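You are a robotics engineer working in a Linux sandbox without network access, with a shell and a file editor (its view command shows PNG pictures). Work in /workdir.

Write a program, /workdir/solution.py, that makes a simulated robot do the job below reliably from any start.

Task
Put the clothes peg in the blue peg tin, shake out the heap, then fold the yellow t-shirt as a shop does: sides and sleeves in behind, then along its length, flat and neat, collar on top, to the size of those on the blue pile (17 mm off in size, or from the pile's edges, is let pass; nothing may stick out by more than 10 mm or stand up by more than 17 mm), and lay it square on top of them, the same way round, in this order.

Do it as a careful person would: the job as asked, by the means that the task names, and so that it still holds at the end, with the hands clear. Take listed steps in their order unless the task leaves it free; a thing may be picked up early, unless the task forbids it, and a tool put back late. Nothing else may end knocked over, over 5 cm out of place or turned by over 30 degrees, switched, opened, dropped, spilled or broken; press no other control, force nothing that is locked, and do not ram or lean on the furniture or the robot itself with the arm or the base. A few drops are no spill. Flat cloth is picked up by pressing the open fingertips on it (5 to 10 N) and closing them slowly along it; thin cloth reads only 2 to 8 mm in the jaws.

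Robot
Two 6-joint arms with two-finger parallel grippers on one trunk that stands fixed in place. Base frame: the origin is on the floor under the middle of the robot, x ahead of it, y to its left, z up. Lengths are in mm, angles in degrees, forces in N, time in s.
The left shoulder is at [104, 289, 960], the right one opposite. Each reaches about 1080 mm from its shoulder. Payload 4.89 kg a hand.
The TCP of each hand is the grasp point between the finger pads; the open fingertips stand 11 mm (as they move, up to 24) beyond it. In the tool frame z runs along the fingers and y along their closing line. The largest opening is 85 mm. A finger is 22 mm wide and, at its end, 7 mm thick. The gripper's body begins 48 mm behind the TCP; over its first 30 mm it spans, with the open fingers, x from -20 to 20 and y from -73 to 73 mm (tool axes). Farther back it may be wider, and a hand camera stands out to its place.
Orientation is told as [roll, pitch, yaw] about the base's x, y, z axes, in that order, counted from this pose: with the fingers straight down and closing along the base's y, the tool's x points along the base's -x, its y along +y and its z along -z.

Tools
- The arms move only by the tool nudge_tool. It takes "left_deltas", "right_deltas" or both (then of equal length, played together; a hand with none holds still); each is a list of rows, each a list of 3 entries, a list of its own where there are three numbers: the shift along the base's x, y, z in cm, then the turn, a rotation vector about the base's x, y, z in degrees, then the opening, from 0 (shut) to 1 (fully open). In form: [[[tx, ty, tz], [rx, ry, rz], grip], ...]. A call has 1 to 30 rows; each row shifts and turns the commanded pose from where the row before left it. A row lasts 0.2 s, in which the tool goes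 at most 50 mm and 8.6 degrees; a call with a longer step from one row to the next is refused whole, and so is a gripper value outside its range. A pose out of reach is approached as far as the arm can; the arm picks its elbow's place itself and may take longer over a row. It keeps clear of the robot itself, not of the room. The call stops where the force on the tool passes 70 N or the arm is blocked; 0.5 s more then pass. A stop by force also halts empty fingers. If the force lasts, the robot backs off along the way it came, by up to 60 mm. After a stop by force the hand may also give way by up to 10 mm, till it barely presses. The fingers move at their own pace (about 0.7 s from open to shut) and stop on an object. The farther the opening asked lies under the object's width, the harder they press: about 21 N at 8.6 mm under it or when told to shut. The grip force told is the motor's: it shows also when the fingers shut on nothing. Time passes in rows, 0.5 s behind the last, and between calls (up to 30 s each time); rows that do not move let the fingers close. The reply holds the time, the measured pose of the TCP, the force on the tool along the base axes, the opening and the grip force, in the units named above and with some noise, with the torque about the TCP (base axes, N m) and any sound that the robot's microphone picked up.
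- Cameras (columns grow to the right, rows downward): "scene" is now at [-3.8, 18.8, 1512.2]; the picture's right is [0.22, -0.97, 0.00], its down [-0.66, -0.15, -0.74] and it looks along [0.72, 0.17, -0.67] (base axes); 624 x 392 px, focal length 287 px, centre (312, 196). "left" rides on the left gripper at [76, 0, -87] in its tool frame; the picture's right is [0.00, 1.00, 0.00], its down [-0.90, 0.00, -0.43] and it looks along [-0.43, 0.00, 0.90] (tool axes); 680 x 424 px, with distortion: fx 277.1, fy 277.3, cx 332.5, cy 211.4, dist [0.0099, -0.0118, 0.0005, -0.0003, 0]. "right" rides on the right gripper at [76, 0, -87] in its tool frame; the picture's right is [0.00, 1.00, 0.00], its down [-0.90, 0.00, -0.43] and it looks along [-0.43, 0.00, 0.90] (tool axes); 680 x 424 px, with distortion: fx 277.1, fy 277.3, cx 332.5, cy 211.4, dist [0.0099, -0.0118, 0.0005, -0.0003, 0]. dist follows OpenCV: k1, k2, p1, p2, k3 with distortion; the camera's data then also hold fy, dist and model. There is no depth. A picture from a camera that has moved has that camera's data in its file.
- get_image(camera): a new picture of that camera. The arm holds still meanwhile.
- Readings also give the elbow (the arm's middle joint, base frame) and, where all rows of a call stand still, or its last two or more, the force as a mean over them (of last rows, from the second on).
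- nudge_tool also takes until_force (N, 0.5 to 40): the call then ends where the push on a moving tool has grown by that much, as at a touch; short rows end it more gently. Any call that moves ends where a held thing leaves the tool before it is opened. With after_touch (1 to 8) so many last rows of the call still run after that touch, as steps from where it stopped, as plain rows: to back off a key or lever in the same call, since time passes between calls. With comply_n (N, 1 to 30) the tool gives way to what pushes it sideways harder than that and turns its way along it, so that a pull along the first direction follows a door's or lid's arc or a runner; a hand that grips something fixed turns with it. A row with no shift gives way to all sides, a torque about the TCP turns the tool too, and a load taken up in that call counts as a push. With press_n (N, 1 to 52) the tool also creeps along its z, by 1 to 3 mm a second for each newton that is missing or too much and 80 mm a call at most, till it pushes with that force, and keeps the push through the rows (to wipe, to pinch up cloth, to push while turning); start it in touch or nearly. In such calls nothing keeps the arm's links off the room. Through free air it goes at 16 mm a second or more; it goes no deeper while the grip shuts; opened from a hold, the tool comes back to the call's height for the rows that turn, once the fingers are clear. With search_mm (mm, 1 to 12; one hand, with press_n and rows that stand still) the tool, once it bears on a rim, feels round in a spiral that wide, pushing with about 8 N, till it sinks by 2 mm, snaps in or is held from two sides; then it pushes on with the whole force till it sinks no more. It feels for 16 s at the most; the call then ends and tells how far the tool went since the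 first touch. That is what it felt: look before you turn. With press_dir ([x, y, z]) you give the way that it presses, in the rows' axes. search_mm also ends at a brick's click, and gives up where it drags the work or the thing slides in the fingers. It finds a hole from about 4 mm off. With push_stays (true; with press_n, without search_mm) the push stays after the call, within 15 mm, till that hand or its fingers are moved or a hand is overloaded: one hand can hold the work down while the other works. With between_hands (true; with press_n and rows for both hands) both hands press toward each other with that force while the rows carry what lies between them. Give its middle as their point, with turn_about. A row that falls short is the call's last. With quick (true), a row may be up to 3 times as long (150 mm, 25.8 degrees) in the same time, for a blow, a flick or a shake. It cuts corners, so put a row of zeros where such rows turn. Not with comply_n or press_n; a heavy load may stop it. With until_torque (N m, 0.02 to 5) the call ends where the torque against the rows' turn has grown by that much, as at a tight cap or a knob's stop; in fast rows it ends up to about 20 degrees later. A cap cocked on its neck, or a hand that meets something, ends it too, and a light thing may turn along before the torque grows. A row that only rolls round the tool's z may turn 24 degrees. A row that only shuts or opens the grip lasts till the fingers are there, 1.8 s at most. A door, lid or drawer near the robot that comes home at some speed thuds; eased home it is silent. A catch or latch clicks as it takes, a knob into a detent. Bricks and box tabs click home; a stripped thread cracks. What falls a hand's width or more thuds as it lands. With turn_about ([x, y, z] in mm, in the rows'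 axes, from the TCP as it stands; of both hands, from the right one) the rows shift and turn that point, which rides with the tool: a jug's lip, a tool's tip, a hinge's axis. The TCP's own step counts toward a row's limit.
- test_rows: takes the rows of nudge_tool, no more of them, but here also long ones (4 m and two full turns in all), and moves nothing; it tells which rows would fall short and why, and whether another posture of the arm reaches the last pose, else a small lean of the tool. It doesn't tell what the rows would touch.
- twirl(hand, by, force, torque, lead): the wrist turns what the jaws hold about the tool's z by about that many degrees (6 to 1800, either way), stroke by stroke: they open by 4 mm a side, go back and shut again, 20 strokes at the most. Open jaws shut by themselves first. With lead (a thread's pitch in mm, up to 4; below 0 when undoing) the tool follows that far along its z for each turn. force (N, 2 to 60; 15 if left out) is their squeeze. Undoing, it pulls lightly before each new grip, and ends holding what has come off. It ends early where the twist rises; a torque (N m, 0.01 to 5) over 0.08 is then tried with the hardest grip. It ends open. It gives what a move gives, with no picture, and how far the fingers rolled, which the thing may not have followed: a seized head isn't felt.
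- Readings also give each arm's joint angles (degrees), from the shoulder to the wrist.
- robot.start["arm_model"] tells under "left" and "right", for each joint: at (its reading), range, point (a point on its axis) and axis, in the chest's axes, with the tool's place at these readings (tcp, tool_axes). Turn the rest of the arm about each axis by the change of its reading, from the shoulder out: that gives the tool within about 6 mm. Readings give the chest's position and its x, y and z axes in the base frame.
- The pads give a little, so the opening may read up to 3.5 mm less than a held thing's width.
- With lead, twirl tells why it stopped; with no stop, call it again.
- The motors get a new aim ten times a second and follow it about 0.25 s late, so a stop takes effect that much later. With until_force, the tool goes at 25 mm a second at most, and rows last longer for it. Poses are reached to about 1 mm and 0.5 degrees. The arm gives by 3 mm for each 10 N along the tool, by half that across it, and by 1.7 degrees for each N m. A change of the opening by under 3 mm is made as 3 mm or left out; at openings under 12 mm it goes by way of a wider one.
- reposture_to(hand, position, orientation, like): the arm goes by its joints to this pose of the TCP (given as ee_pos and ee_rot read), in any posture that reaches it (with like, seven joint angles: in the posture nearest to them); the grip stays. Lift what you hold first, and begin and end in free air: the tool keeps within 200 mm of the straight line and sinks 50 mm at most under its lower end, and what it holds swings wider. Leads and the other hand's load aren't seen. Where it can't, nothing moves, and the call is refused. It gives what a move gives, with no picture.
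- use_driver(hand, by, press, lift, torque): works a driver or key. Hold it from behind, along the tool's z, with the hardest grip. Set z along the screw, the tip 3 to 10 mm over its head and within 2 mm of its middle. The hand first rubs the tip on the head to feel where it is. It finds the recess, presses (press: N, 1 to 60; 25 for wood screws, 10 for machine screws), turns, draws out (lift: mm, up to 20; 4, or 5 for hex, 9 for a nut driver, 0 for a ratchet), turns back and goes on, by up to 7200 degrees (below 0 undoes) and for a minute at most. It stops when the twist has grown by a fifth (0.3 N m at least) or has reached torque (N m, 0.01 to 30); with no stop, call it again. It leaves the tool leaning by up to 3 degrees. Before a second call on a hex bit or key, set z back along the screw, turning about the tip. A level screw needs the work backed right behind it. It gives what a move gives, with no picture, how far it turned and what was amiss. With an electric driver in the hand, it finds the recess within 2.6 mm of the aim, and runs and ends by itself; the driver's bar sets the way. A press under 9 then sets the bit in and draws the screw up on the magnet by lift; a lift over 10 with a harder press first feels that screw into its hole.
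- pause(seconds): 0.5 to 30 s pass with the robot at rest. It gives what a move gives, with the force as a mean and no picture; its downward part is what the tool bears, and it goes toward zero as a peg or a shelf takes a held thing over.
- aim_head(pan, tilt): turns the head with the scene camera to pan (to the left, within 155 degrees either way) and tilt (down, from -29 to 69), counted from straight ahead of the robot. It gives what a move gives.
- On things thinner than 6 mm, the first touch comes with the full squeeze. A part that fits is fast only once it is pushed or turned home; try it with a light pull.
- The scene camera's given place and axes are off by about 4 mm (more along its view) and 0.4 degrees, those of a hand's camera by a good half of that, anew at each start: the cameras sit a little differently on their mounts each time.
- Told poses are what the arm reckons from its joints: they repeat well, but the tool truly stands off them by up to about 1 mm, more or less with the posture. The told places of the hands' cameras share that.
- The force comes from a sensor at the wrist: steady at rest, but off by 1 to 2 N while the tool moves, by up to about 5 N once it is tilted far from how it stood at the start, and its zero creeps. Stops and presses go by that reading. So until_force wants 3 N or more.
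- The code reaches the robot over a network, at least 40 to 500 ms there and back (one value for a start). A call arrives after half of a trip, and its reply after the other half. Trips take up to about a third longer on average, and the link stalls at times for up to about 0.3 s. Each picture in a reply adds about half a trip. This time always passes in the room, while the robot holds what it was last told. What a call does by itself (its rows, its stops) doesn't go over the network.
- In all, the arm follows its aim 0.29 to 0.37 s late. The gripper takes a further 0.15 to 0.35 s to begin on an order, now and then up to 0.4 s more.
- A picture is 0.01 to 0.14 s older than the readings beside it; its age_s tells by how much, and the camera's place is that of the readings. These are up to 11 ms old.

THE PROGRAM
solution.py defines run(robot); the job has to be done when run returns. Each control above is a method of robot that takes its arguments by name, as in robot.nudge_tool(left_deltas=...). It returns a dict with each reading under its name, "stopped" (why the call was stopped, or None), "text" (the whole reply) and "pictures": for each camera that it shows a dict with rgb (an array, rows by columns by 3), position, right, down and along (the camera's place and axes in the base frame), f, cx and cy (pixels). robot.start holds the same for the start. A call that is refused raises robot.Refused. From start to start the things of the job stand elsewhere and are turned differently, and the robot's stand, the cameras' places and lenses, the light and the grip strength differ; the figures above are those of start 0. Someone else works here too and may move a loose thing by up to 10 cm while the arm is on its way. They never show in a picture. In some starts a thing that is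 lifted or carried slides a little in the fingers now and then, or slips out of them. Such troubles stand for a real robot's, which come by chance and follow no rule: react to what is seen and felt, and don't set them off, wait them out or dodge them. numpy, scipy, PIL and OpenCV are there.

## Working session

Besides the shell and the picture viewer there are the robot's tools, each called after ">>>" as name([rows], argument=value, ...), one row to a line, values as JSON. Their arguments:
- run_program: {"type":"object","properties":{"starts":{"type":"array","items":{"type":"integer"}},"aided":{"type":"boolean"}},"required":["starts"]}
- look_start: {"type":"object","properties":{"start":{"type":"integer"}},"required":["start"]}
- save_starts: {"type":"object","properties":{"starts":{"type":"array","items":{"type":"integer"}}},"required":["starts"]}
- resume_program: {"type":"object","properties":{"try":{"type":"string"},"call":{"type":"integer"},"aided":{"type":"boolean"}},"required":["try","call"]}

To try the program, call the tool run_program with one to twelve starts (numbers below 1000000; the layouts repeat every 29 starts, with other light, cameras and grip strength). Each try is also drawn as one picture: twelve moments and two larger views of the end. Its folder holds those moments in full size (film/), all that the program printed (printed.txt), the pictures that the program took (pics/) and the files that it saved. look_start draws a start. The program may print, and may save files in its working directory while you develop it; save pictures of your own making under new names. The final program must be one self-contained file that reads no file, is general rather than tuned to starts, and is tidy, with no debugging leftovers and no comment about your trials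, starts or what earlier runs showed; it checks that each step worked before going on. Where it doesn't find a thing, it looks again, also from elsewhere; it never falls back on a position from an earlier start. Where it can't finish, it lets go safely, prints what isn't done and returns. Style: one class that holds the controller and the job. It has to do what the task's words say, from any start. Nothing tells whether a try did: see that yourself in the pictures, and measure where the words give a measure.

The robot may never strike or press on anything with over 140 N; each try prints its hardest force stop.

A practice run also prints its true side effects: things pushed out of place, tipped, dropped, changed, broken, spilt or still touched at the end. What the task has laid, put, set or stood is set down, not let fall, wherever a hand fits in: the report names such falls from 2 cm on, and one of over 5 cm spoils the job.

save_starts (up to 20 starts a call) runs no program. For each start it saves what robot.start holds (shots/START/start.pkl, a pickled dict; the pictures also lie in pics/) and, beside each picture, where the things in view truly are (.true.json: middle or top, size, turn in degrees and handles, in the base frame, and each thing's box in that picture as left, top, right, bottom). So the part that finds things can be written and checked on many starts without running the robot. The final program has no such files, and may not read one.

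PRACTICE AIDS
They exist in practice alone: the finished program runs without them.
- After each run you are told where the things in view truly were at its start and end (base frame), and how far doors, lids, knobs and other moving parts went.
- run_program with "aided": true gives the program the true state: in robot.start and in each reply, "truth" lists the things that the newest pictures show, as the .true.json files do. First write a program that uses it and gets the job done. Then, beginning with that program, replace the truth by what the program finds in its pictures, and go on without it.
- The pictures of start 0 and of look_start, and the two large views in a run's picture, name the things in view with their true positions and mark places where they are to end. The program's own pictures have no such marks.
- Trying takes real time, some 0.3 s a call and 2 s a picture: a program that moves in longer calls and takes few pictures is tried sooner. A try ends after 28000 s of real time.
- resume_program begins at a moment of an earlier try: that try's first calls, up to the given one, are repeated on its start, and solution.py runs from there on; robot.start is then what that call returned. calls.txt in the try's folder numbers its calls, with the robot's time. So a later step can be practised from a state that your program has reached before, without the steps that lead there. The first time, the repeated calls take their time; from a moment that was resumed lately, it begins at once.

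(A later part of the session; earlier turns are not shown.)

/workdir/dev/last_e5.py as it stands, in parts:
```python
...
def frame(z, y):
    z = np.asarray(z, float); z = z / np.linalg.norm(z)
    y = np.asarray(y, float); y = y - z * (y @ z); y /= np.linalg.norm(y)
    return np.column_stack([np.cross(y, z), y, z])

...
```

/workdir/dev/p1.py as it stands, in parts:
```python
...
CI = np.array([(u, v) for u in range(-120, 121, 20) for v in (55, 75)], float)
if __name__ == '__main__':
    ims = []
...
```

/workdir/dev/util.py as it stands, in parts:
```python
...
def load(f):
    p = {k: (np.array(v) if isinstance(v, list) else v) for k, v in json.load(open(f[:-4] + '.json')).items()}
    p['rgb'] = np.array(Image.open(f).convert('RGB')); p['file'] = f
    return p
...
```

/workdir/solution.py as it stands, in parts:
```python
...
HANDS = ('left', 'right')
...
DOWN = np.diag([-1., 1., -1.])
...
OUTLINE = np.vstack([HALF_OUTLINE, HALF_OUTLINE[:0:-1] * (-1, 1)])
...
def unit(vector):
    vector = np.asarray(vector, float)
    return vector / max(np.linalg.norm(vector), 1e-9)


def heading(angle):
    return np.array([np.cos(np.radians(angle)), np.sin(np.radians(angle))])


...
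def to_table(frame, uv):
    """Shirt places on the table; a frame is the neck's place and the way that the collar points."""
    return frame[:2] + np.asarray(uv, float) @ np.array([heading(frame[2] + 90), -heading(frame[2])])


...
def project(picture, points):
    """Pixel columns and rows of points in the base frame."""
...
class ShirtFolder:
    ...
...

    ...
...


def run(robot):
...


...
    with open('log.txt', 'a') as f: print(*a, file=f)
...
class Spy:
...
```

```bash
        yaw = near_yaw + wrap(angle_of(upright[:2, 1]) - 90 - near_yaw)
        return np.array([*(self.reading[hand + '_ee_pos'] + TIP * axes[:, 2]), yaw, *lean])

    def wrist(self, hand, poses):
        """For each pose the tool's axes, the two wrist points, the axis of the elbow and the spare reach."""
        poses = np.atleast_2d(poses)
        axes = tool_axes(poses)
        outer = poses[:, :3] - (TIP + 242) * axes[:, :, 2] - self.base[hand]
        radius = np.maximum(np.hypot(outer[:, 0], outer[:, 1]), 135)
        swivel = np.arctan2(outer[:, 1], outer[:, 0]) + SIDE[hand] * np.arcsin(134 / radius)
        across = np.c_[-np.sin(swivel), np.cos(swivel), 0 * swivel]
        link = np.cross(axes[:, :, 2], across)
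        inner = outer - 100 * link / np.linalg.norm(link, axis=1, keepdims=True)
        spare = 817 - np.linalg.norm(inner + SIDE[hand] * 134 * across, axis=1)
        return axes, outer + self.base[hand], inner + self.base[hand], across, spare

    def balls(self, hand, poses, grip):
        """Balls that cover the fingers (the first four), the hand, the wrist and the forearm."""
        poses = np.atleast_2d(poses)
        axes, outer, inner, across, spare = self.wrist(hand, poses)
        half = grip * SPAN / 2
        fingers = [(0, side * (half + out), -back, 13) for out, back in ((2, 12), (12, 45)) for side in (1, -1)]
        knuckles = [(0, side * (28 + 0.55 * half), -87, 22) for side in (1, -1)]
        housing = [(76, 0, -111, 28), (0, 0, -120, 42), (0, 0, -165, 42), (0, 0, -215, 46), (0, 0, -266, 46), (0, 0, -295, 46)]
        tool = np.array(fingers + knuckles + housing, float)
        end = inner + SIDE[hand] * 134 * across
        length = (817 - spare)[:, None]
        outward = (end - self.base[hand]) / length
        bend = np.arccos(np.clip((392 ** 2 + length ** 2 - 425 ** 2) / (2 * 392 * length), -1, 1))
        forearm = np.cross(outward, across) * np.sin(bend) - outward * np.cos(bend)
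        arm = [(outer + inner) / 2, inner, (inner + end) / 2] + [end + back * forearm for back in (0, 80, 160, 240)]
        centres = np.concatenate([poses[:, None, :3] + np.einsum('mij,nj->mni', axes, tool[:, :3]), np.stack(arm, 1)], 1)
        return centres, np.concatenate([tool[:, 3], np.full(len(arm), 48.)])

    def clearance(self, poses, grips):
        """The gap between the arms for pairs of poses."""
        (left, left_radii), (right, right_radii) = (self.balls(hand, poses[hand], grips[hand]) for hand in HANDS)
        gaps = np.linalg.norm(left[:, :, None] - right[:, None], axis=-1) - left_radii[:, None] - right_radii
        return gaps.min((1, 2))

    def homeward(self, hand, place):
        return unit(self.base[hand][:2] - place[:2])

    def leaned_into_reach(self, hand, pose):
        """The pose leaned toward the arm's base as far as reaching it needs, or None."""
        trials = np.tile(pose, (86, 1))
        trials[:, 4:] += np.arange(86.)[:, None] * self.homeward(hand, pose)
        limit = np.interp(pose[2] - self.table, [0, 50, 170], [43, 48, 88])
        good = (self.wrist(hand, trials)[4] >= REACH_MARGIN) & (np.hypot(trials[:, 4], trials[:, 5]) <= limit)
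        return trials[np.argmax(good)] if good.any() else None

    def plan(self, ways, step):
        """Poses and grips, row by row, through waypoints that give any of at, by, yaw, lean and grip.

        A lean is a vector, or a number of degrees toward the arm's base.
        """
        poses = {hand: [self.pose[hand]] for hand in ways}
        grips = {hand: [self.grip[hand]] for hand in ways}
        for stage in zip(*ways.values()):
            goals, count = {}, 1
            for hand, way in zip(ways, stage):
                goal = poses[hand][-1].copy()
                goal[:3] = np.add(way.get('at', goal[:3]), way.get('by', 0.))
                goal[3] = way.get('yaw', goal[3])
                lean = way.get('lean', goal[4:])
                goal[4:] = lean * self.homeward(hand, goal) if np.isscalar(lean) else lean
                goals[hand] = goal
                count = max(count, int(np.ceil(np.linalg.norm(goal[:3] - poses[hand][-1][:3]) / step)))
            while True:
                legs = {hand: [self.leaned_into_reach(hand, pose) for pose in np.linspace(poses[hand][-1], goal, count + 1)[1:]]
                        for hand, goal in goals.items()}
                if count > 80 or any(pose is None for leg in legs.values() for pose in leg):
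                    raise RuntimeError('a place is out of reach')
                excess = max(max(np.linalg.norm(shifts, axis=1).max() / 49.5, np.linalg.norm(turns, axis=1).max() / 8.5)
                             for shifts, turns in (self.steps([poses[hand][-1]] + leg) for hand, leg in legs.items()))
                if excess <= 1:
                    break
                count = max(count + 1, int(count * excess))
            for hand, way in zip(ways, stage):
                poses[hand] += legs[hand]
                grips[hand] += [way.get('grip', grips[hand][-1])] * count
        return {hand: np.array(poses[hand]) for hand in ways}, grips

    @staticmethod
    def steps(poses):
        """The shifts of the TCP and the turns between successive poses."""
        poses = np.array(poses)
        axes = tool_axes(poses)
        turns = Rotation.from_matrix(axes[1:] @ axes[:-1].transpose(0, 2, 1)).as_rotvec(degrees=True)
        return np.diff(poses[:, :3] - TIP * axes[:, :, 2], axis=0), turns

    def send(self, poses, grips, **options):
        """Play planned rows. Gives False where a touch that was asked for ended them."""
        total = len(next(iter(poses.values()))) - 1
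        for first in range(0, total, 30):
            last = min(first + 30, total)
            rows = {}
            for hand in poses:
                shifts, turns = self.steps(poses[hand][first:last + 1])
                rows[hand + '_deltas'] = [[(shift / 10).tolist(), turn.tolist(), float(grip)]
                                          for shift, turn, grip in zip(shifts, turns, grips[hand][first + 1:])]
            self.reading = self.robot.nudge_tool(**rows, **options)
            cut = bool(self.reading['stopped']) or 'out of reach' in self.reading['text']
            for hand in poses:
                self.pose[hand] = poses[hand][last].copy()
                found = self.measured(hand, self.pose[hand][3])
                if cut or np.linalg.norm(found[:3] - self.pose[hand][:3]) > 12:
                    self.pose[hand] = found
                elif 'press_n' in options:
                    self.pose[hand][:3] = found[:3] + 0.3 * options['press_n'] * tool_axes(found)[0, :, 2]
                if not cut:
                    self.grip[hand] = grips[hand][last]
                if self.grip[hand] > 0:
                    self.holding.discard(hand)
            if any(self.opening(hand) < 0.8 for hand in self.holding):
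                raise RuntimeError('something slipped out of the fingers')
            if cut and 'until_force' in options:
                return False
            if cut:
                raise RuntimeError('a move was cut short: %s' % (self.reading['stopped'] or 'out of reach'))
        return True

    def move(self, ways, step=48., **options):
        return self.send(*self.plan(ways, step), **options)

    def flick(self, hands, shifts):
        """Quick rows of shifts; their y counts outward for each hand."""
        path = np.cumsum([(0, 0, 0)] + shifts, 0)
        poses = {hand: self.pose[hand] + np.c_[path * (1, SIDE[hand], 1), 0 * path] for hand in hands}
        self.send(poses, {hand: [self.grip[hand]] * len(path) for hand in hands}, quick=True)

    def travel(self, goals, before=(), after=()):
        """Take empty hands to their goals, one after the other where they would meet on the way."""
        options = [{hand: [goal] for hand, goal in goals.items()}]
        if len(goals) == 2:
            options += [{first: [goals[first], {}], OTHER[first]: [{}, goals[OTHER[first]]]} for first in HANDS]
        best = None
        for option in options:
            poses, grips = self.plan({hand: [*before, *ways, *after] for hand, ways in option.items()}, 48.)
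            gap = self.clearance({**self.pose, **poses}, {hand: max(grips.get(hand, [self.grip[hand]])) for hand in HANDS}).min()
            if best is None or gap > best[0] + 3:
                best = gap, poses, grips
            if gap > 15:
                break
        self.send(*best[1:])

    # ------------------------------------------------------------------ looking

    def picture(self, camera):
        return self.robot.get_image(camera=camera)['pictures'][camera]

    def pictures_from(self, places):
        """Raise the hands, open, over places (x, y, height above the table) and take their pictures."""
        goals = {hand: dict(at=(x, y, self.table + height), yaw=0., lean=(-6., 0.), grip=1.)
                 for hand, (x, y, height) in places.items()}
        low = min(self.pose[hand][2] for hand in places) < self.table + 90
        self.travel(goals, before=[dict(by=25 * UP), dict(by=48 * UP)] if low else [])
        return [self.picture(hand) for hand in places]

    def look(self, left=(695, 310, 370), right=(660, 30, 370), height=4.):
        """Maps of the shirt and of its print, from both hands' cameras."""
        cloth, motif, views = 0., 0., 0
        for picture in self.pictures_from({hand: place for hand, place in zip(HANDS, (left, right)) if place}):
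            maps, seen = lay_on_map(picture, np.dstack(shirt_masks(picture)), self.table + height)
            cloth, motif, views = cloth + seen * maps[..., 0], motif + seen * maps[..., 1], views + seen
        cloth = largest(cloth > 0.55 * np.maximum(views, 1))
        if cloth.sum() * CELL ** 2 < 8000:
            raise RuntimeError('the shirt is not in view')
        return cloth, cloth & (motif > 0.5 * views)

    def tints(self, picture, height):
        """Maps of what is much bluer than the table, and of what is browner."""
        colours, seen = lay_on_map(picture, cv2.GaussianBlur(picture['rgb'], (0, 0), 0.6), height)
        on_table = seen & (np.abs(GRID[..., 1]) < 600) & (GRID[..., 0] > 620)
        red, green, blue = np.moveaxis((colours + 2) / (np.median(colours[on_table], 0) + 2), -1, 0)
        return seen & (blue > 1.45 * red), seen & (red > 1.17 * green) & (red > 1.3 * blue)

    @staticmethod
    def boxes(mask, widths, lengths):
        """The parts of a map whose rectangles have a width and a length in these ranges."""
        labels, _ = ndimage.label(mask)
        parts = (labels == label for label in np.flatnonzero(np.bincount(labels.ravel()) > 60) if label)
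        found = ((part, box_of(part)) for part in parts)
        return [(part, box) for part, box in found if widths[0] < box[1] < widths[1] and lengths[0] < box[2] < lengths[1]]

    # ------------------------------------------------------------------ the peg

    def see_peg_and_tin(self, picture):
        """The rectangles of the peg and of the tin, each None where the picture does not show it."""
        tins = self.boxes(self.tints(picture, self.table + 26)[0], (75, 120), (105, 150))
        tin = max(tins, key=lambda entry: entry[0].sum())[1] if tins else None
        brown = ndimage.binary_closing(self.tints(picture, self.table + 8)[1] & (GRID[..., 1] < 640), iterations=2)
        pegs = [box for _, box in self.boxes(brown, (9, 30), (56, 90))]
        peg = min(pegs, key=lambda box: abs(box[1] - 17) + abs(box[2] - 73)) if pegs else None
        return peg, tin

    def find_peg_and_tin(self):
        for place in ((860, 470, 260), (800, 400, 370), (700, 480, 300), (800, 250, 300)):
            peg, tin = self.see_peg_and_tin(self.pictures_from({'left': place})[0])
            if peg is not None and tin is not None:
                return peg, tin
        raise RuntimeError('the peg or its tin is not in view')

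    def stow_peg(self):
        """Set the peg down in the tin, until a look shows it there."""
        for _ in range(6):
            peg, tin = self.find_peg_and_tin()
            offset = np.abs(to_shirt(np.array([*tin[0], tin[3]]), peg[0]))
            if offset[0] < tin[1] / 2 - 8 and offset[1] < tin[2] / 2 - 8:
                return
            try:
                if self.take_peg(peg):
                    self.set_peg_down(tin)
            except RuntimeError:
                self.let_go()
        raise RuntimeError('the peg did not get into the tin')

    def take_peg(self, peg):
        for _ in range(3):
            yaw = wrap(2 * peg[3]) / 2
            self.move({'left': [dict(at=(*peg[0], self.table + 70), yaw=yaw, lean=0, grip=1.)]})
            before, peg = peg, self.see_peg_and_tin(self.picture('left'))[0]
            if peg is None:
                return False
            if np.linalg.norm(peg[0] - before[0]) < 12:
                break
        yaw += wrap(2 * (peg[3] - yaw)) / 2
        self.move({'left': [dict(at=(*peg[0], self.table + 45), yaw=yaw, grip=0.5), dict(by=-28 * UP)]})
        if self.move({'left': [dict(by=-30 * UP)]}, step=4., until_force=4.) or self.pose['left'][2] > self.table + 5:
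            return False
        self.move({'left': [dict(by=4.5 * UP), dict(grip=0.)]})
        if not 8 < self.opening('left') < 24:
            self.move({'left': [dict(grip=0.5)]})
            return False
        self.holding.add('left')
        return True

    def set_peg_down(self, tin):
        yaw = self.pose['left'][3]
        self.move({'left': [dict(by=70 * UP), dict(at=(*tin[0], self.table + 110), yaw=yaw + wrap(2 * (tin[3] - yaw)) / 2)]})
        self.move({'left': [dict(at=(*tin[0], self.table + 45))]})
        self.move({'left': [dict(by=-48 * UP)]}, step=4., until_force=4.)
        self.move({'left': [dict(by=2 * UP), dict(grip=0.38)]})

    # ------------------------------------------------------------------ the pile

    def find_pile(self):
        """The frame of the pile's top shirt, at its middle, with its width and length."""
        for place in ((790, -290, 330), (700, -200, 370), (700, -420, 370)):
            blue = self.tints(self.pictures_from({'right': place})[0], self.table + 36)[0]
            found = self.boxes(ndimage.binary_opening(blue, iterations=2), (160, 230), (200, 280))
            if found:
                part, (middle, width, length, angle) = found[0]
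                ends = [edge_along(part, middle, side * heading(angle), 160) for side in (1, -1)]
                self.pile = np.array([*middle, wrap(angle + 180 * (ends[1] < ends[0]))]), width, length
                return
        raise RuntimeError('the blue pile is not in view')

    # ------------------------------------------------------------------ pinching and carrying cloth

    def pinch_poses(self, hand, place, across, spin, strictness):
        """Poses that put both fingertips on a place, with their costs; they should close along `across`."""
        swivel, tilt = (grid.ravel() for grid in np.meshgrid(np.arange(-180., 180., 15.), np.arange(-40., 41., 4.)))
        azimuth = angle_of(-self.homeward(hand, place))
        yaw = azimuth + wrap(across - 90 + swivel - azimuth)
        ahead = heading(yaw).T
        edge = -9 * np.clip(tilt / 6, -1, 1)
        poses = np.c_[place[:2] + (edge * np.cos(np.radians(tilt)))[:, None] * ahead,
                      place[2] + 9 * np.abs(np.sin(np.radians(tilt))), yaw, tilt[:, None] * ahead]
        centres, radii = self.balls(hand, poses, self.PINCH_GRIP)
        good = (centres[:, 4:, 2] - radii[4:]).min(1) > place[2] + 18
        for rise in (0., 60.):
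            good &= self.wrist(hand, poses + [0, 0, rise, 0, 0, 0])[4] > REACH_MARGIN
        good &= (np.abs(yaw - azimuth) < 150) & (np.abs(yaw + spin - azimuth) < 135)
        costs = (strictness * np.abs(wrap(2 * swivel)) / 2 + 0.6 * np.abs(tilt)
                 + 0.04 * np.abs(yaw - self.pose[hand][3]) + 0.04 * np.abs(yaw + spin - azimuth))
        order = [index for index in np.argsort(costs) if good[index]][:45]
        return poses[order], costs[order]

    def choose_pinch(self, places, across, spin=0., strictness=1., grip=PINCH_GRIP):
        """The best poses for one hand or both at these places, or None."""
        found = {hand: self.pinch_poses(hand, np.asarray(places[hand], float), across[hand], spin, strictness) for hand in places}
        if any(len(costs) == 0 for _, costs in found.values()):
            return None
        if len(found) == 1:
            return {hand: poses[0] for hand, (poses, _) in found.items()}
        left, right = (index.ravel() for index in np.indices([len(found[hand][1]) for hand in HANDS]))
        pairs = {'left': found['left'][0][left], 'right': found['right'][0][right]}
        gaps = self.clearance(pairs, dict.fromkeys(HANDS, grip))
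        costs = found['left'][1][left] + found['right'][1][right] + np.maximum(30 - gaps, 0) + 1e4 * (gaps < 16)
        best = np.argmin(costs)
        return {hand: pairs[hand][best] for hand in HANDS} if costs[best] < 1e4 else None

    def pinch(self, poses, grip=PINCH_GRIP):
        """Press the open fingertips on the cloth and close them along it."""
        if poses is None:
            raise RuntimeError('the cloth is out of reach')
        self.travel({hand: dict(at=pose[:3] + 55 * UP, yaw=pose[3], lean=pose[4:], grip=grip) for hand, pose in poses.items()},
                    after=[dict(by=-40 * UP), dict(by=-10 * UP), dict(by=-4 * UP)])
        self.move({hand: [{}, {}, dict(grip=0.)] for hand in poses}, press_n=7.)
        if any(self.opening(hand) < 0.8 for hand in poses):
            raise RuntimeError('a pinch caught no cloth')
        self.holding |= set(poses)

    def held_line(self):
        """The middle between the hands, the direction from the right to the left one and their distance."""
        left, right = (self.pose[hand][:3] for hand in HANDS)
        return (left + right) / 2, angle_of(left - right), float(np.linalg.norm(left - right))

    def carry(self, stations, lean=30., step=48., release=None):
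        """Take what both hands hold through stations of middle, direction and distance, turning the hands along."""
        middle, start, distance = self.held_line()
        state = np.array([*middle, start, distance])
        ways = {hand: [] for hand in HANDS}
        for middle, angle, distance in stations:
            goal = np.array([*middle, state[3] + wrap(angle - state[3]), distance])
            for state in np.linspace(state, goal, 2 + int(abs(goal[3] - state[3]) / 16.1))[1:]:
                for hand in HANDS:
                    place = state[:3] + np.append(SIDE[hand] * state[4] / 2 * heading(state[3]), 0)
                    ways[hand].append(dict(at=place, yaw=self.pose[hand][3] + state[3] - start, lean=lean))
        for hand in HANDS if release else ():
            ways[hand].append(dict(grip=release))
        self.move(ways, step)

    def lay_down(self, end, way, length, drag):
        """Lay the hanging cloth on the table, drawing it along `way` until the hands are at `end`."""
        _, angle, distance = self.held_line()
        run = length + drag
        profile = ((run, length + 25), (run - 45, length), (0.45 * run, 0.55 * length), (25, 45), (0, 20))
        stations = [((*(end - back * way), self.table + height), angle, distance) for back, height in profile]
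        self.carry(stations, step=36., release=0.45)

    def pull_taut(self, steps):
        """Part the hands until the cloth between them pulls."""
        way = np.append(heading(self.held_line()[1]), 0)
        slack = (self.force('right') - self.force('left')) @ way / 2
        for _ in range(steps):
            self.move({hand: [dict(by=6 * SIDE[hand] * way)] for hand in HANDS})
            if (self.force('right') - self.force('left')) @ way / 2 - slack > 1.2:
                break

    def let_go(self):
        """Lower whatever the hands still hold onto the table, and open them."""
        self.holding.clear()
        for hand in HANDS:
            if self.grip[hand] == 0 and self.opening(hand) >= 0.8 and self.pose[hand][2] > self.table + 60:
                self.move({OTHER[hand]: [dict(grip=0.5)]})
                self.pictures_from({OTHER[hand]: (620, 130 + 330 * SIDE[OTHER[hand]], 330)})
                self.move({hand: [dict(at=(850, 150, max(self.pose[hand][2], self.table + 330)), yaw=0., lean=40),
                                  dict(at=(700, 150, self.table + 35), lean=15)]})
        self.move({hand: [dict(grip=max(self.grip[hand], 0.5))] for hand in HANDS})

    # ------------------------------------------------------------------ shaking out

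    def loose_end(self, cloth):
        """The place on the end that sticks out farthest from the heap, and the way that it points."""
        depth = -signed_distance(cloth)
        core = depth > min(45., 0.7 * depth.max())
        beyond = signed_distance(core) * cloth * (GRID[..., 0] > 612)
        end = GRID[np.unravel_index(np.argmax(beyond), beyond.shape)]
        inward = unit(GRID[cloth & (np.linalg.norm(GRID - end, axis=-1) < 45)].mean(0) - end)
        return end + 27 * inward, angle_of(-inward)

    def sideways(self, hand, lean=80.):
        """The hand pointing ahead and inward, nearly level, with its fingers side by side."""
        yaw = -45. * SIDE[hand]
        return dict(yaw=yaw, lean=-lean * heading(yaw))

    def waiting(self, hand):
        return dict(at=self.HANG + (-203, 213 * SIDE[hand], -414), grip=1., **self.sideways(hand))

    def lowest_point(self, hand):
        """The lowest end of the hanging shirt, from its outlines in the head's and this hand's pictures."""
        ranges = [np.arange(low, high, 6.) for low, high in zip(self.HANG[:2] - 150, self.HANG[:2] + (190, 150))]
        voxels = np.stack(np.meshgrid(*ranges, np.arange(self.table + 60, self.HANG[2] - 120, 6.)), -1).reshape(-1, 3)
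        for picture in (self.picture('scene'), self.picture(hand)):
            mask = shirt_masks(picture)[0]
            column, row = (np.round(index).astype(int) for index in project(picture, voxels))
            inside = (column >= 0) & (column < mask.shape[1]) & (row >= 0) & (row < mask.shape[0])
            voxels = voxels[inside][mask[row[inside], column[inside]]]
        if len(voxels) < 30:
            raise RuntimeError('the shirt does not hang from the hand')
        bottom = np.sort(voxels[:, 2])[2]
        low = voxels[voxels[:, 2] < bottom + 8]
        seed = low[np.argmin(np.linalg.norm(low - np.median(low, 0), axis=1))]
        near = voxels[(voxels[:, 2] < bottom + 26) & (np.linalg.norm(voxels[:, :2] - seed[:2], axis=1) < 35)]
        return np.array([*near[:, :2].mean(0), max(bottom, self.table + 160)])

    def bite_lowest(self, hand):
        """Take the lowest end of the shirt that the other hand holds up; tells whether it is held."""
        ahead = tool_axes(self.pose[hand])[0, :, 2]
        self.move({hand: [dict(at=self.lowest_point(hand) + 10 * UP - 86 * ahead)]})
        bite = self.lowest_point(hand) + 18 * UP + 27 * ahead
        self.move({hand: [dict(at=bite - 70 * ahead), dict(at=bite), dict(grip=0.)]}, step=35.)
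        if self.opening(hand) < 0.8:
            self.move({hand: [dict(by=-90 * ahead, grip=1.), self.waiting(hand)]})
            return False
        self.holding.add(hand)
        return True

    def shake_out(self, cloth):
        """Lift the heap by an end, take the end that hangs lowest, shake the shirt between them and lay it down."""
        place, across = self.loose_end(cloth)
        holder = 'left' if place[1] > 60 else 'right'
        self.move({OTHER[holder]: [self.waiting(OTHER[holder])]})
        self.pinch(self.choose_pinch({holder: (*place, self.table + 2)}, {holder: across}, strictness=0.2))
        self.move({holder: [dict(by=130 * UP), dict(at=self.HANG, **self.sideways(holder))]})
        for turn in range(5):
            taker = OTHER[holder]
            self.flick([holder], [(0, 0, 90), (0, 0, -90)] * 2 + [(0, 0, 0)] * 3)
            if not self.bite_lowest(taker):
                continue
            if self.held_line()[2] > 385 - 15 * turn:
                break
            self.move({holder: [dict(grip=1.)]})
            rest = self.waiting(holder)
            self.move({holder: [dict(at=(*rest['at'][:2], self.HANG[2])), rest], taker: [dict(by=150 * UP), dict(at=self.HANG)]})
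            holder = taker
        else:
            raise RuntimeError('no two far ends of the shirt were caught')
        middle, _, distance = self.held_line()
        ways = {hand: [] for hand in HANDS}
        for share in (1 / 3, 2 / 3, 1.):
            centre = middle + share * ((850, 150, self.table + 345) - middle)
            arm = (distance + 24 * share) / 2 * np.array([0, *heading(90 * (1 - share) * SIDE[holder])])
            for hand in HANDS:
                ways[hand].append(dict(at=centre + SIDE[hand] * arm, **self.sideways(hand, 80 - 35 * share)))
        self.move(ways)
        self.pull_taut(4)
        self.flick(HANDS, [(0, -10, 0)] + [(70, 0, 0), (-70, 0, 0), (-70, 0, 0), (70, 0, 0)] * 2 + [(0, 0, 0)] * 3
                   + [(0, -50, 100), (0, 0, 0), (0, 50, -140), (0, -50, 140), (0, 0, 0), (0, 50, -140), (0, 0, 40), (0, 0, 0)])
        self.lay_down(np.array([615., 150.]), heading(180), 300., 20.)

    def print_faces_head(self):
        """Whether the head sees the print on the shirt that hangs by its shoulders."""
        picture = self.picture('scene')
        middle = self.held_line()[0]
        corners = [middle + (0, y, z) for y in (-90, 90) for z in (-20, -170)]
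        columns, rows = (np.round(index).astype(int) for index in project(picture, corners))
        return shirt_masks(picture)[1][rows.min():rows.max(), columns.min():columns.max()].sum() > 25

    def lay_by_shoulders(self, cloth, frame, face_up):
        """Lift the shirt by its shoulders and lay it along the table's edge, face down."""
        places = {}
        for side in (1, -1):
            u = self.shoulder_u
            inside = to_table(frame, (side * u, np.interp(u, *HALF_OUTLINE[:6].T) + 35))
            edge = edge_along(cloth, inside, heading(frame[2]), 50)
            places[side] = np.append(inside + (max(edge, 20) - 25) * heading(frame[2]), self.table + 1)
        line = unit((places[1] - places[-1])[:2])
        left = (1 if face_up else -1) if abs(line[1]) < 0.4 else int(np.sign(line[1]))
        places = {'left': places[left], 'right': places[-left]}
        spin = -(wrap(angle_of(left * line) - 90) + 98)
        self.pinch(self.choose_pinch(places, dict.fromkeys(HANDS, frame[2]), spin, strictness=0.4))
        middle, angle, _ = self.held_line()
        length = HEM[1] - np.interp(self.shoulder_u, *HALF_OUTLINE[:6].T) - 35
        distance = 2 * self.shoulder_u - 40
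        self.carry([(middle + 60 * UP, angle, self.held_line()[2] - 6), ((810, 90, self.table + length + 45), 90., distance)], lean=35.)
        self.pull_taut(3)
        self.flick(HANDS, [(0, -3, 0), (0, -30, 90), (0, 0, 0), (0, 30, -120), (0, 0, 30), (0, 0, 0), (0, 0, 0)])
        distance = self.held_line()[2]
        end, way = ((845., 352.), heading(82)) if self.print_faces_head() else ((750., -25.), heading(-90))
        start = end - (length + 40) * way
        self.carry([((*start, self.table + length + 25), wrap(2 * (angle_of(way) - 90)) / 2, distance)])
        self.lay_down(np.array(end), way, length, 40.)

    def spread(self):
        """Get the shirt to lie flat and face down with its collar to the left; gives its map and frame."""
        self.robot.aim_head(pan=5, tilt=28)
        cloth, motif = self.look(left=(830, 250, 300), right=(790, -130, 300))
        self.shake_out(cloth)
        for _ in range(6):
            cloth, motif = self.look()
            face_up = motif.sum() * CELL ** 2 > 500
            frame, score = find_frame(cloth, BODY_WEIGHTS)
            if score > 0.55 and not face_up and abs(wrap(frame[2] - 82)) < 20:
                return cloth, frame
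            if score <= 0.55:
                frame, score = find_frame(cloth, COLLAR_WEIGHTS)
            if score > 0.55:
                self.lay_by_shoulders(cloth, frame, face_up)
            else:
                self.shake_out(cloth)
        raise RuntimeError('the shirt did not come to lie flat')

    # ------------------------------------------------------------------ folding

    def turn_over(self, places, flaps, outward, goals, grip=PINCH_GRIP, thickness=1., landing=12., drag_height=15.):
        """Pinch an edge at two places, draw it to the goals, and turn it over; flaps are their distances from the fold."""
        spin = wrap(angle_of(goals['left'] - goals['right']) - angle_of(places['left'] - places['right']))
        self.pinch(self.choose_pinch({hand: (*places[hand], self.table + thickness) for hand in HANDS},
                                     dict.fromkeys(HANDS, outward), spin, grip=grip), grip)
        way = heading(outward + spin)
        ways = {}
        for hand in HANDS:
            radius = flaps[hand] - grip * SPAN / 2
            fold = goals[hand] - np.sqrt(max(radius ** 2 - drag_height ** 2, 0)) * way
            ways[hand] = [dict(by=10 * UP), dict(at=(*goals[hand], self.table + drag_height), yaw=self.pose[hand][3] + spin)]
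            for angle in (45, 80, 110, 140, 165, 180):
                out, rise = heading(angle)
                height = max(landing, 0.7 * radius * rise + 8, drag_height * (angle < 100))
                ways[hand].append(dict(at=(*(fold + (radius - 6 * (out < 0)) * out * way), self.table + height)))
            ways[hand].append(dict(grip=0.35))
        self.move(ways, step=30.)

    def fold_side(self, cloth, frame, side, fold_u, goal_frame):
        """Turn one side of the shirt, with its sleeve, over a line along the shirt."""
        uv = to_shirt(frame, GRID[cloth]) * (side, 1)
        sleeve = uv[(uv[:, 1] < 260) & (uv[:, 0] > 120)]
        reach = sleeve @ (1, 0.45)
        end = sleeve[reach > reach.max() - 30].mean(0) - (9, 4)
        outward = side * heading(frame[2] + 90)
        inside = np.array([HEM[0] - 40, HEM[1] - 40])
        corner = inside - (21, 20) + (edge_along(cloth, to_table(frame, inside * (side, 1)), outward, 60),
                                      edge_along(cloth, to_table(frame, inside * (side, 1)), -heading(frame[2]), 60))
        held = {'left': end * (side, 1), 'right': corner * (side, 1)}
        self.turn_over({hand: to_table(frame, held[hand]) for hand in HANDS},
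                       {hand: side * (held[hand][0] - fold_u) for hand in HANDS}, angle_of(outward),
                       {hand: to_table(goal_frame, held[hand]) for hand in HANDS})

    def side_edge(self, cloth, frame, side, stations):
        """Where the cloth ends on one side of its middle line, at places along it."""
        return np.array([side * edge_along(cloth, to_table(frame, (0, v)), side * heading(frame[2] + 90), 300) for v in stations])

    def fold(self, cloth, frame):
        """Fold both sides in and the hem up to the shoulders; gives the packet's map and frame."""
        width, length = 189., 231.
        goal = np.array([712., 400., 90.])
        self.fold_side(cloth, frame, 1, width / 2, goal)
        cloth, _ = self.look(height=6.)
        frame, _ = refine_frame(signed_distance(cloth), goal, BODY_WEIGHTS * (RIM[:, 0] < 80))
        near = np.median(self.side_edge(cloth, frame, 1, np.arange(60, 420, 20)))
        self.fold_side(cloth, frame, -1, near - width, frame + (8, 0, 0))
        cloth, _ = self.look(left=(730, 310, 330), right=(690, 30, 330), height=8.)
        frame = self.strip_frame(cloth, frame)
        hem = {side: 400 + edge_along(cloth, to_table(frame, (side * 62, 400)), -heading(frame[2]), 80) for side in (1, -1)}
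        held = {'left': (-62, hem[-1] - 21), 'right': (62, hem[1] - 21)}
        goal = np.array([frame[0] + 10, 250., 90.])
        self.turn_over({hand: to_table(frame, held[hand]) for hand in HANDS}, {hand: held[hand][1] - length for hand in HANDS},
                       frame[2] + 180, {hand: to_table(goal, held[hand]) + (0, 30) for hand in HANDS},
                       thickness=4., landing=22., drag_height=100.)
        cloth, _ = self.look(left=(730, 270, 280), right=(690, 10, 280), height=10.)
        return cloth, self.strip_frame(cloth, goal)

    def strip_frame(self, cloth, frame):
        """The frame of the shirt with both sides folded in: midway between them, level with its collar end."""
        middle = GRID[cloth].mean(0)
        frame = np.array([*middle, frame[2]])
        extent = np.percentile(to_shirt(frame, GRID[cloth])[:, 1], [12, 88])
        stations = np.linspace(*extent, 15)
        slope, offset = np.polyfit(stations, sum(self.side_edge(cloth, frame, side, stations) for side in (1, -1)) / 2, 1)
        frame = np.array([*to_table(frame, (offset, 0)), frame[2] - np.degrees(np.arctan(slope))])
        return np.array([*to_table(frame, (0, np.percentile(to_shirt(frame, GRID[cloth])[:, 1], 0.05))), frame[2]])

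    # ------------------------------------------------------------------ onto the pile

    def lay_on_pile(self, cloth, frame):
        """Pinch all layers at the shoulders, and lay the packet over onto the pile, collar up."""
        pile = self.pile[0]
        top = self.table + 42
        length = np.percentile(to_shirt(frame, GRID[cloth])[:, 1], 99.5)
        grip = 0.55
        held = {'left': np.array([-62., 38.]), 'right': np.array([62., 38.])}
        spin = wrap(pile[2] + 180 - frame[2])
        self.pinch(self.choose_pinch({hand: (*to_table(frame, held[hand]), self.table + 6) for hand in HANDS},
                                     dict.fromkeys(HANDS, frame[2]), spin, grip=grip), grip)
        ahead, angle = heading(pile[2]), pile[2] + 90
        hanging = length - 55
        end = pile[:2] + (length / 2 - 48) * ahead
        diagonal = unit(62 * heading(angle) - (length / 2 - 48) * ahead)
        for short in np.arange(0., 160., 5.):
            pose = np.array([*(end + short * diagonal + 62 * heading(angle)), top + 30, 0, 0, 0])
            if self.leaned_into_reach('left', pose) is not None:
                break
        near = end + short * diagonal
        middle, start, distance = self.held_line()
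        back = -heading(frame[2])
        self.carry([(middle + (*(10 * back), 35), start, distance), (middle + (*(0.6 * hanging * back), 0.75 * hanging), start, distance),
                    ((*(middle[:2] + hanging * back), top + hanging + 30), start, distance)], lean=22., step=30.)
        self.picture('scene')
        run = hanging + 25
        profile = ((run, hanging + 30), (run - 20, hanging), (0.5 * run, 0.62 * hanging), (15, 50), (0, 30))
        self.carry([((*(near - back * ahead), top + height), angle, distance) for back, height in profile], lean=22., step=25.)
        self.move({'left': [dict(grip=0.45), dict(by=(*(30 * diagonal), 40)), dict(by=(*(60 * diagonal), 40))]})
        if short:
            self.move({'right': [dict(by=(*(-short * diagonal), -6), lean=0)]}, step=12.)
        self.move({'right': [dict(grip=0.45)]})
        self.look(left=(700, 100, 370), right=(pile[0] + 20, pile[1], 300), height=52.)

    def run(self):
        self.stow_peg()
        self.find_pile()
        cloth, frame = self.spread()
        cloth, frame = self.fold(cloth, frame)
        self.lay_on_pile(cloth, frame)


def run(robot):
    ShirtFolder(robot).run()
E
cat > dev/tail.py <<'E'


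# ---------------------------------------------------------------- development only
import re, time, pickle, traceback
STARTS = __STARTS__
def say(*a):
    with open('log.txt', 'a') as f: print(*a, file=f)
def short(v):
    if isinstance(v, np.ndarray): return np.round(v, 1).tolist() if v.size < 12 else '#'
    if isinstance(v, dict): return {k: short(x) for k, x in v.items()} if 'rgb' not in v else 'pic'
    if isinstance(v, (list, tuple)): return [short(x) for x in v]
    if isinstance(v, (float, np.floating)): return round(float(v), 2)
    return v
def traced(f):
    def g(*a, **k):
        r = f(*a, **k); say('   ', f.__name__, '->', short(r)); return r
    return g
find_frame = traced(find_frame)
class Spy:
    def __init__(self, robot): self._r = robot; self.n = 0; self.t0 = time.time(); self.shirt = None; self.t = 0
    def __getattr__(self, k):
        f = getattr(self._r, k)
        if k in ('start', 'Refused'): return f
        def g(**kw):
            r = f(**kw); self.n += 1
            for t in r.get('truth') or []:
                if k == 'get_image' and t['name'] == 'yellow t-shirt' and t != self.shirt:
                    self.shirt = t; say('    TRUTH', self.n, kw, {a: b for a, b in t.items() if a in ('top_z', 'own_corners', 'lies_open', 'neck', 'corners')})
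            if k == 'nudge_tool':
                self.t = r['time_s']
                note = ' | '.join(l for l in r['text'].split('\n') if not re.match(r'(time_s|left_|right_|chest|head|left joints|right joints)', l))
                say(f"n={self.n} t={r['time_s']:.1f} real={time.time()-self.t0:.0f} rows={[len(v) for a, v in kw.items() if 'deltas' in a]} {[a for a in kw if 'deltas' not in a]} stop={r['stopped']}",
                    *[f"{h[0].upper()} {r[h+'_ee_pos']} F{r[h+'_wrist_force']} o={r[h+'_opening']}" for h in HANDS], note[:200])
            return r
        return g
class Dev(ShirtFolder):
    limit = 330
    def send(self, poses, grips, **k):
        if self.robot.t > self.limit: raise TimeoutError
        gap = self.clearance({**self.pose, **poses}, {h: max(grips.get(h, [self.grip[h]])) for h in HANDS}).min()
        if gap < 15: say('    GAP', round(gap))
        try: return super().send(poses, grips, **k)
        finally:
            for h in poses:
                e = np.linalg.norm(self.measured(h, 0)[:3] - poses[h][-1][:3])
                if e > 6 and not k: say('    LAG', h, round(e))
    def pictures_from(self, places):
        self.pics = super().pictures_from(places); return self.pics
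    def look(self, *a, **k):
        r = super().look(*a, **k)
        ims = [lay_on_map(p, p['rgb'], self.table + k.get('height', 4.)) for p in self.pics]
        im = np.where((ims[0][1] & ((GRID[..., 1] > 170) | ~ims[-1][1]))[..., None], ims[0][0], ims[-1][0])
        np.savez_compressed(f'look_{self.robot.n:03d}.npz', cloth=r[0], motif=r[1], im=im.astype(np.uint8), stage=self.stage)
        return r
def staged(name):
    f = getattr(ShirtFolder, name)
    def g(self, *a, **k):
        self.stage = name; say('==', name, short(a), short(k)); return f(self, *a, **k)
    setattr(Dev, name, g)
for n in __STAGES__: staged(n)
for n in __TRACED__: setattr(Dev, n, traced(getattr(ShirtFolder, n)))
def run(robot):
    d = Dev(Spy(robot)); d.stage = ''
    s = STARTS.get(tuple(round(x) for x in robot.start['left_ee_pos']), -1)
    __VARIANT__
    try: d.run()
    except Exception as e:
        say(traceback.format_exc()); print('FAILED', d.stage, repr(e)[:90])
    say('pile', short(d.pile))
E
cat > dev/build.py <<'E'
import sys, pickle, glob, re
starts = {tuple(round(x) for x in pickle.load(open(f, 'rb'))['left_ee_pos']): int(f.split('/')[1]) for f in glob.glob('shots/*/start.pkl')}
src = open('dev/src.py').read(); t = open('dev/tail.py').read()
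has = lambda ns: repr([n for n in ns.split() if f'def {n}(' in src])
t = t.replace('__STARTS__', repr(starts)).replace('__VARIANT__', open('dev/variant.py').read().strip().replace('\n', '\n    '))
t = t.replace('__STAGES__', has('stow_peg take_peg set_peg_down find_pile shake_out lay_by_shoulders fold_side turn_over lay_on_pile let_go pull_sleeves fold_hem adjust pat_flat'))
t = t.replace('__TRACED__', has('see_peg_and_tin choose_pinch loose_end lowest_point print_faces_head strip_frame'))
open('solution.py', 'w').write(src + t)
E
cat > dev/variant.py <<'E'
d.shoulder_u = {0:105,1:105,6:105,5:125,2:125,11:125,8:145,7:145,15:145,3:170,12:170,21:170}.get(s,125)
say('start', s, 'u', d.shoulder_u)
E
python dev/build.py && python -c "import solution"
```

```text
(no output)
```

```bash
cd /workdir; cat > dev/mock.py <<'E'
import sys, os, pickle, time
sys.path.insert(0, '/workdir'); os.makedirs('/tmp/m', exist_ok=True)
import numpy as np, cv2
import solution as S
from solution import *
os.chdir('/tmp/m')
def clip(poly, n, c):
    out = []
    for a, b in zip(poly, np.roll(poly, -1, 0)):
        da, db = a @ n - c, b @ n - c
        if da <= 0: out.append(a)
        if da * db < 0: out.append(a + (b - a) * da / (da - db))
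    return np.array(out)
def fold(polys, n, c):
    n = np.array(n, float); out = []
    for p in polys:
        a, b = clip(p, n, c), clip(p, -n, -c)
        if len(a): out.append(a)
        if len(b): out.append(b - 2 * (b @ n - c)[:, None] * n)
    return out
def rect(c, w, l, a): return to_table(np.array([*c, a]), np.array([(-w, -l), (w, -l), (w, l), (-w, l)]) / 2)
class Fake:
    class Refused(Exception): pass
    def __init__(s, start, pile):
        s.start = pickle.load(open(f'/workdir/shots/{start}/start.pkl', 'rb')); s.r = dict(s.start); s.t = 0
        s.R = {h: Rotation.from_euler('xyz', s.r[h + '_ee_rot'], degrees=True).as_matrix() @ DOWN for h in HANDS}
        s.P = {h: np.array(s.r[h + '_ee_pos']) for h in HANDS}; s.g = {h: 1 for h in HANDS}
        s.peg = (np.array([850., 420]), -30); s.pile = pile; s.inpeg = False
        s.frame = np.array([810., 40, 0]); s.polys = [np.array([(-70, -70), (70, -80), (90, -20), (150, -20), (150, 30), (70, 70), (-70, 70.)])]; s.front = False; s.hangprint = True
    def aim_head(s, **k): pass
    def nudge_tool(s, **k):
        s.r = dict(s.r); s.r['stopped'] = None; s.r['text'] = ''
        for h in HANDS:
            rows = k.get(h + '_deltas', [])
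            assert len(rows) <= 30
            for d, rv, g in rows:
                m = 3 if k.get('quick') else 1
                assert np.linalg.norm(d) <= 5 * m and np.linalg.norm(rv) <= 8.6 * m and 0 <= g <= 1, (d, rv, g)
                s.P[h] = s.P[h] + 10 * np.array(d); s.R[h] = Rotation.from_rotvec(rv, degrees=True).as_matrix() @ s.R[h]
                tip = s.P[h] + 24 * s.R[h][:, 2]
                if g == 0 and s.g[h] > 0 and np.linalg.norm(tip[:2] - s.peg[0]) < 10 and tip[2] < 750 and s.peg[0][1] < 500: s.inpeg = True
                if g > 0 and s.inpeg: s.inpeg = False; s.peg = (tip[:2], 0)
                s.g[h] = g
                if 'until_force' in k and tip[2] < 739: s.r['stopped'] = 'touch'; break
                assert tip[2] > 737, tip
            s.r[h + '_ee_pos'] = np.round(s.P[h], 1).tolist(); s.r[h + '_ee_rot'] = Rotation.from_matrix(s.R[h] @ DOWN).as_euler('xyz', degrees=True).tolist()
            s.r[h + '_opening'] = 85 * s.g[h] or (15 if s.inpeg else 3)
        s.t += 0.9 + 0.2 * max(len(v) for a, v in k.items() if 'deltas' in a); s.r['time_s'] = s.t
        return s.r
    def get_image(s, camera):
        p = dict(s.start['pictures'][camera]); s.t += .4
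        if camera != 'scene':
            R = s.R[camera]; p.update(position=s.P[camera] + R @ [76, 0, -87], right=R @ [0, 1, 0], down=R @ unit([-.9, 0, -.43]), along=R @ unit([-.43, 0, .9]))
        else: p.update(right=np.array([0, -1., 0]), down=np.array([-.47, 0, -.883]), along=np.array([.883, 0, -.47]))
        im = np.zeros_like(p['rgb']); im[:] = (165, 168, 140)
        def draw(P, z, c):
            P = np.c_[P, np.full(len(P), z)] if z else P
            cv2.fillPoly(im, [np.round(np.c_[project(p, P)] * 16).astype(np.int32)], c, shift=4)
        draw(rect((920, 540), 90, 120, 0), 766, (60, 92, 130)); draw(rect(s.peg[0], 16, 72, s.peg[1]), 748, (170, 120, 60))
        draw(to_table(s.pile, np.array([(-94, -105), (-50, -114), (0, -98), (50, -114), (94, -105), (94, 114), (-94, 114)])), 778, (75, 125, 150))
        up = [h for h in HANDS if s.g[h] == 0 and s.P[h][2] > 950]
        if len(up) == 1:
            for a in (0, 60, 120): draw(s.P[up[0]] + np.array([(0, 0, 0), (*(50 * heading(a)), -300), (0, 0, -425), (*(-50 * heading(a)), -300)]), 0, (220, 170, 60))
        elif len(up) == 2:
            m = (s.P['left'] + s.P['right']) / 2
            draw(m + np.array([(0, 160, 0), (0, -160, 0), (0, -160, -400), (0, 160, -400)]), 0, (220, 170, 60))
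            if s.hangprint: draw(m + np.array([(0, 40, -90), (0, -40, -90), (0, -40, -120), (0, 40, -120)]), 0, (60, 110, 50))
        else:
            for q in s.polys: draw(to_table(s.frame, q), 744, (220, 170, 60))
            if s.front: draw(to_table(s.frame, rect((0, 142), 35, 95, 0)), 744, (60, 110, 50))
        p['rgb'] = im
        return {'pictures': {camera: p}}
def trial(start, pile, mirror, wrong):
    f = Fake(start, np.array(pile, float)); f.hangprint = not wrong
    class M(Dev):
        limit = 900
        def shake_out(s, *a):
            super().shake_out(*a)
            n = unit([-332 * mirror, -415]) * -1; f.polys = fold([OUTLINE], n, n @ (252 * mirror, 116))
            f.frame = np.array([835., 150 + 95 * mirror, 38.6 * mirror])
        def lay_by_shoulders(s, *a):
            super().lay_by_shoulders(*a); m, ang, _ = s.held_line()
            c = ang + 90 if f.hangprint else ang - 90
            f.frame = np.array([*(m[:2] + 55 * heading(c)), c]); f.polys = [OUTLINE]; f.hangprint = True
        def fold_side(s, c, fr, side, u, goal):
            super().fold_side(c, fr, side, u, goal); f.frame = goal; f.polys = fold(f.polys, (side, 0), side * u)
        def turn_over(s, *a, **k):
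            super().turn_over(*a, **k)
            if 'landing' in k: f.polys = fold(f.polys, (0, 1), 231); f.frame = np.array([f.frame[0] + 10, 250, 90])
    say('######', start, pile, mirror, wrong)
    d = M(Spy(f)); d.stage = ''; d.shoulder_u = [105, 125, 145, 170][start % 4]; t = time.process_time()
    try: d.run()
    except Exception as e: say(traceback.format_exc()); print('FAILED', d.stage, repr(e))
    print(start, 'sim', round(f.t), 'calls', d.robot.n, 'cpu', round(time.process_time() - t, 1))
if __name__ == '__main__':
    open('log.txt', 'w')
    for a in [(0, (826, -355, -22), 1, 0), (1, (737, -239, 2), -1, 1), (2, (860, -340, 22), -1, 0), (3, (790, -230, -31), 1, 1)]: trial(*a)
E
python dev/mock.py; grep -n -B3 -A3 'GAP\|Error' /tmp/m/log.txt | cut -c1-220 | head -90
```

```text
FAILED find_pile AttributeError("'NoneType' object has no attribute 'get'")
0 sim 24 calls 16 cpu 0.3
FAILED find_pile AttributeError("'NoneType' object has no attribute 'get'")
1 sim 25 calls 18 cpu 0.2
FAILED find_pile AttributeError("'NoneType' object has no attribute 'get'")
2 sim 24 calls 16 cpu 0.2
FAILED find_pile AttributeError("'NoneType' object has no attribute 'get'")
3 sim 24 calls 16 cpu 0.2
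30-  File "/workdir/solution.py", line 861, in g
31-    for t in r.get('truth') or []:
32-             ^^^^^
33:AttributeError: 'NoneType' object has no attribute 'get'
34-
35-###### 1 (737, -239, 2) -1 1
36-== stow_peg [] {}
--
65-  File "/workdir/solution.py", line 861, in g
66-    for t in r.get('truth') or []:
67-             ^^^^^
68:AttributeError: 'NoneType' object has no attribute 'get'
69-
70-###### 2 (860, -340, 22) -1 0
71-== stow_peg [] {}
--
99-  File "/workdir/solution.py", line 861, in g
100-    for t in r.get('truth') or []:
101-             ^^^^^
102:AttributeError: 'NoneType' object has no attribute 'get'
103-
104-###### 3 (790, -230, -31) 1 1
105-== stow_peg [] {}
--
133-  File "/workdir/solution.py", line 861, in g
134-    for t in r.get('truth') or []:
135-             ^^^^^
136:AttributeError: 'NoneType' object has no attribute 'get'
137-
```

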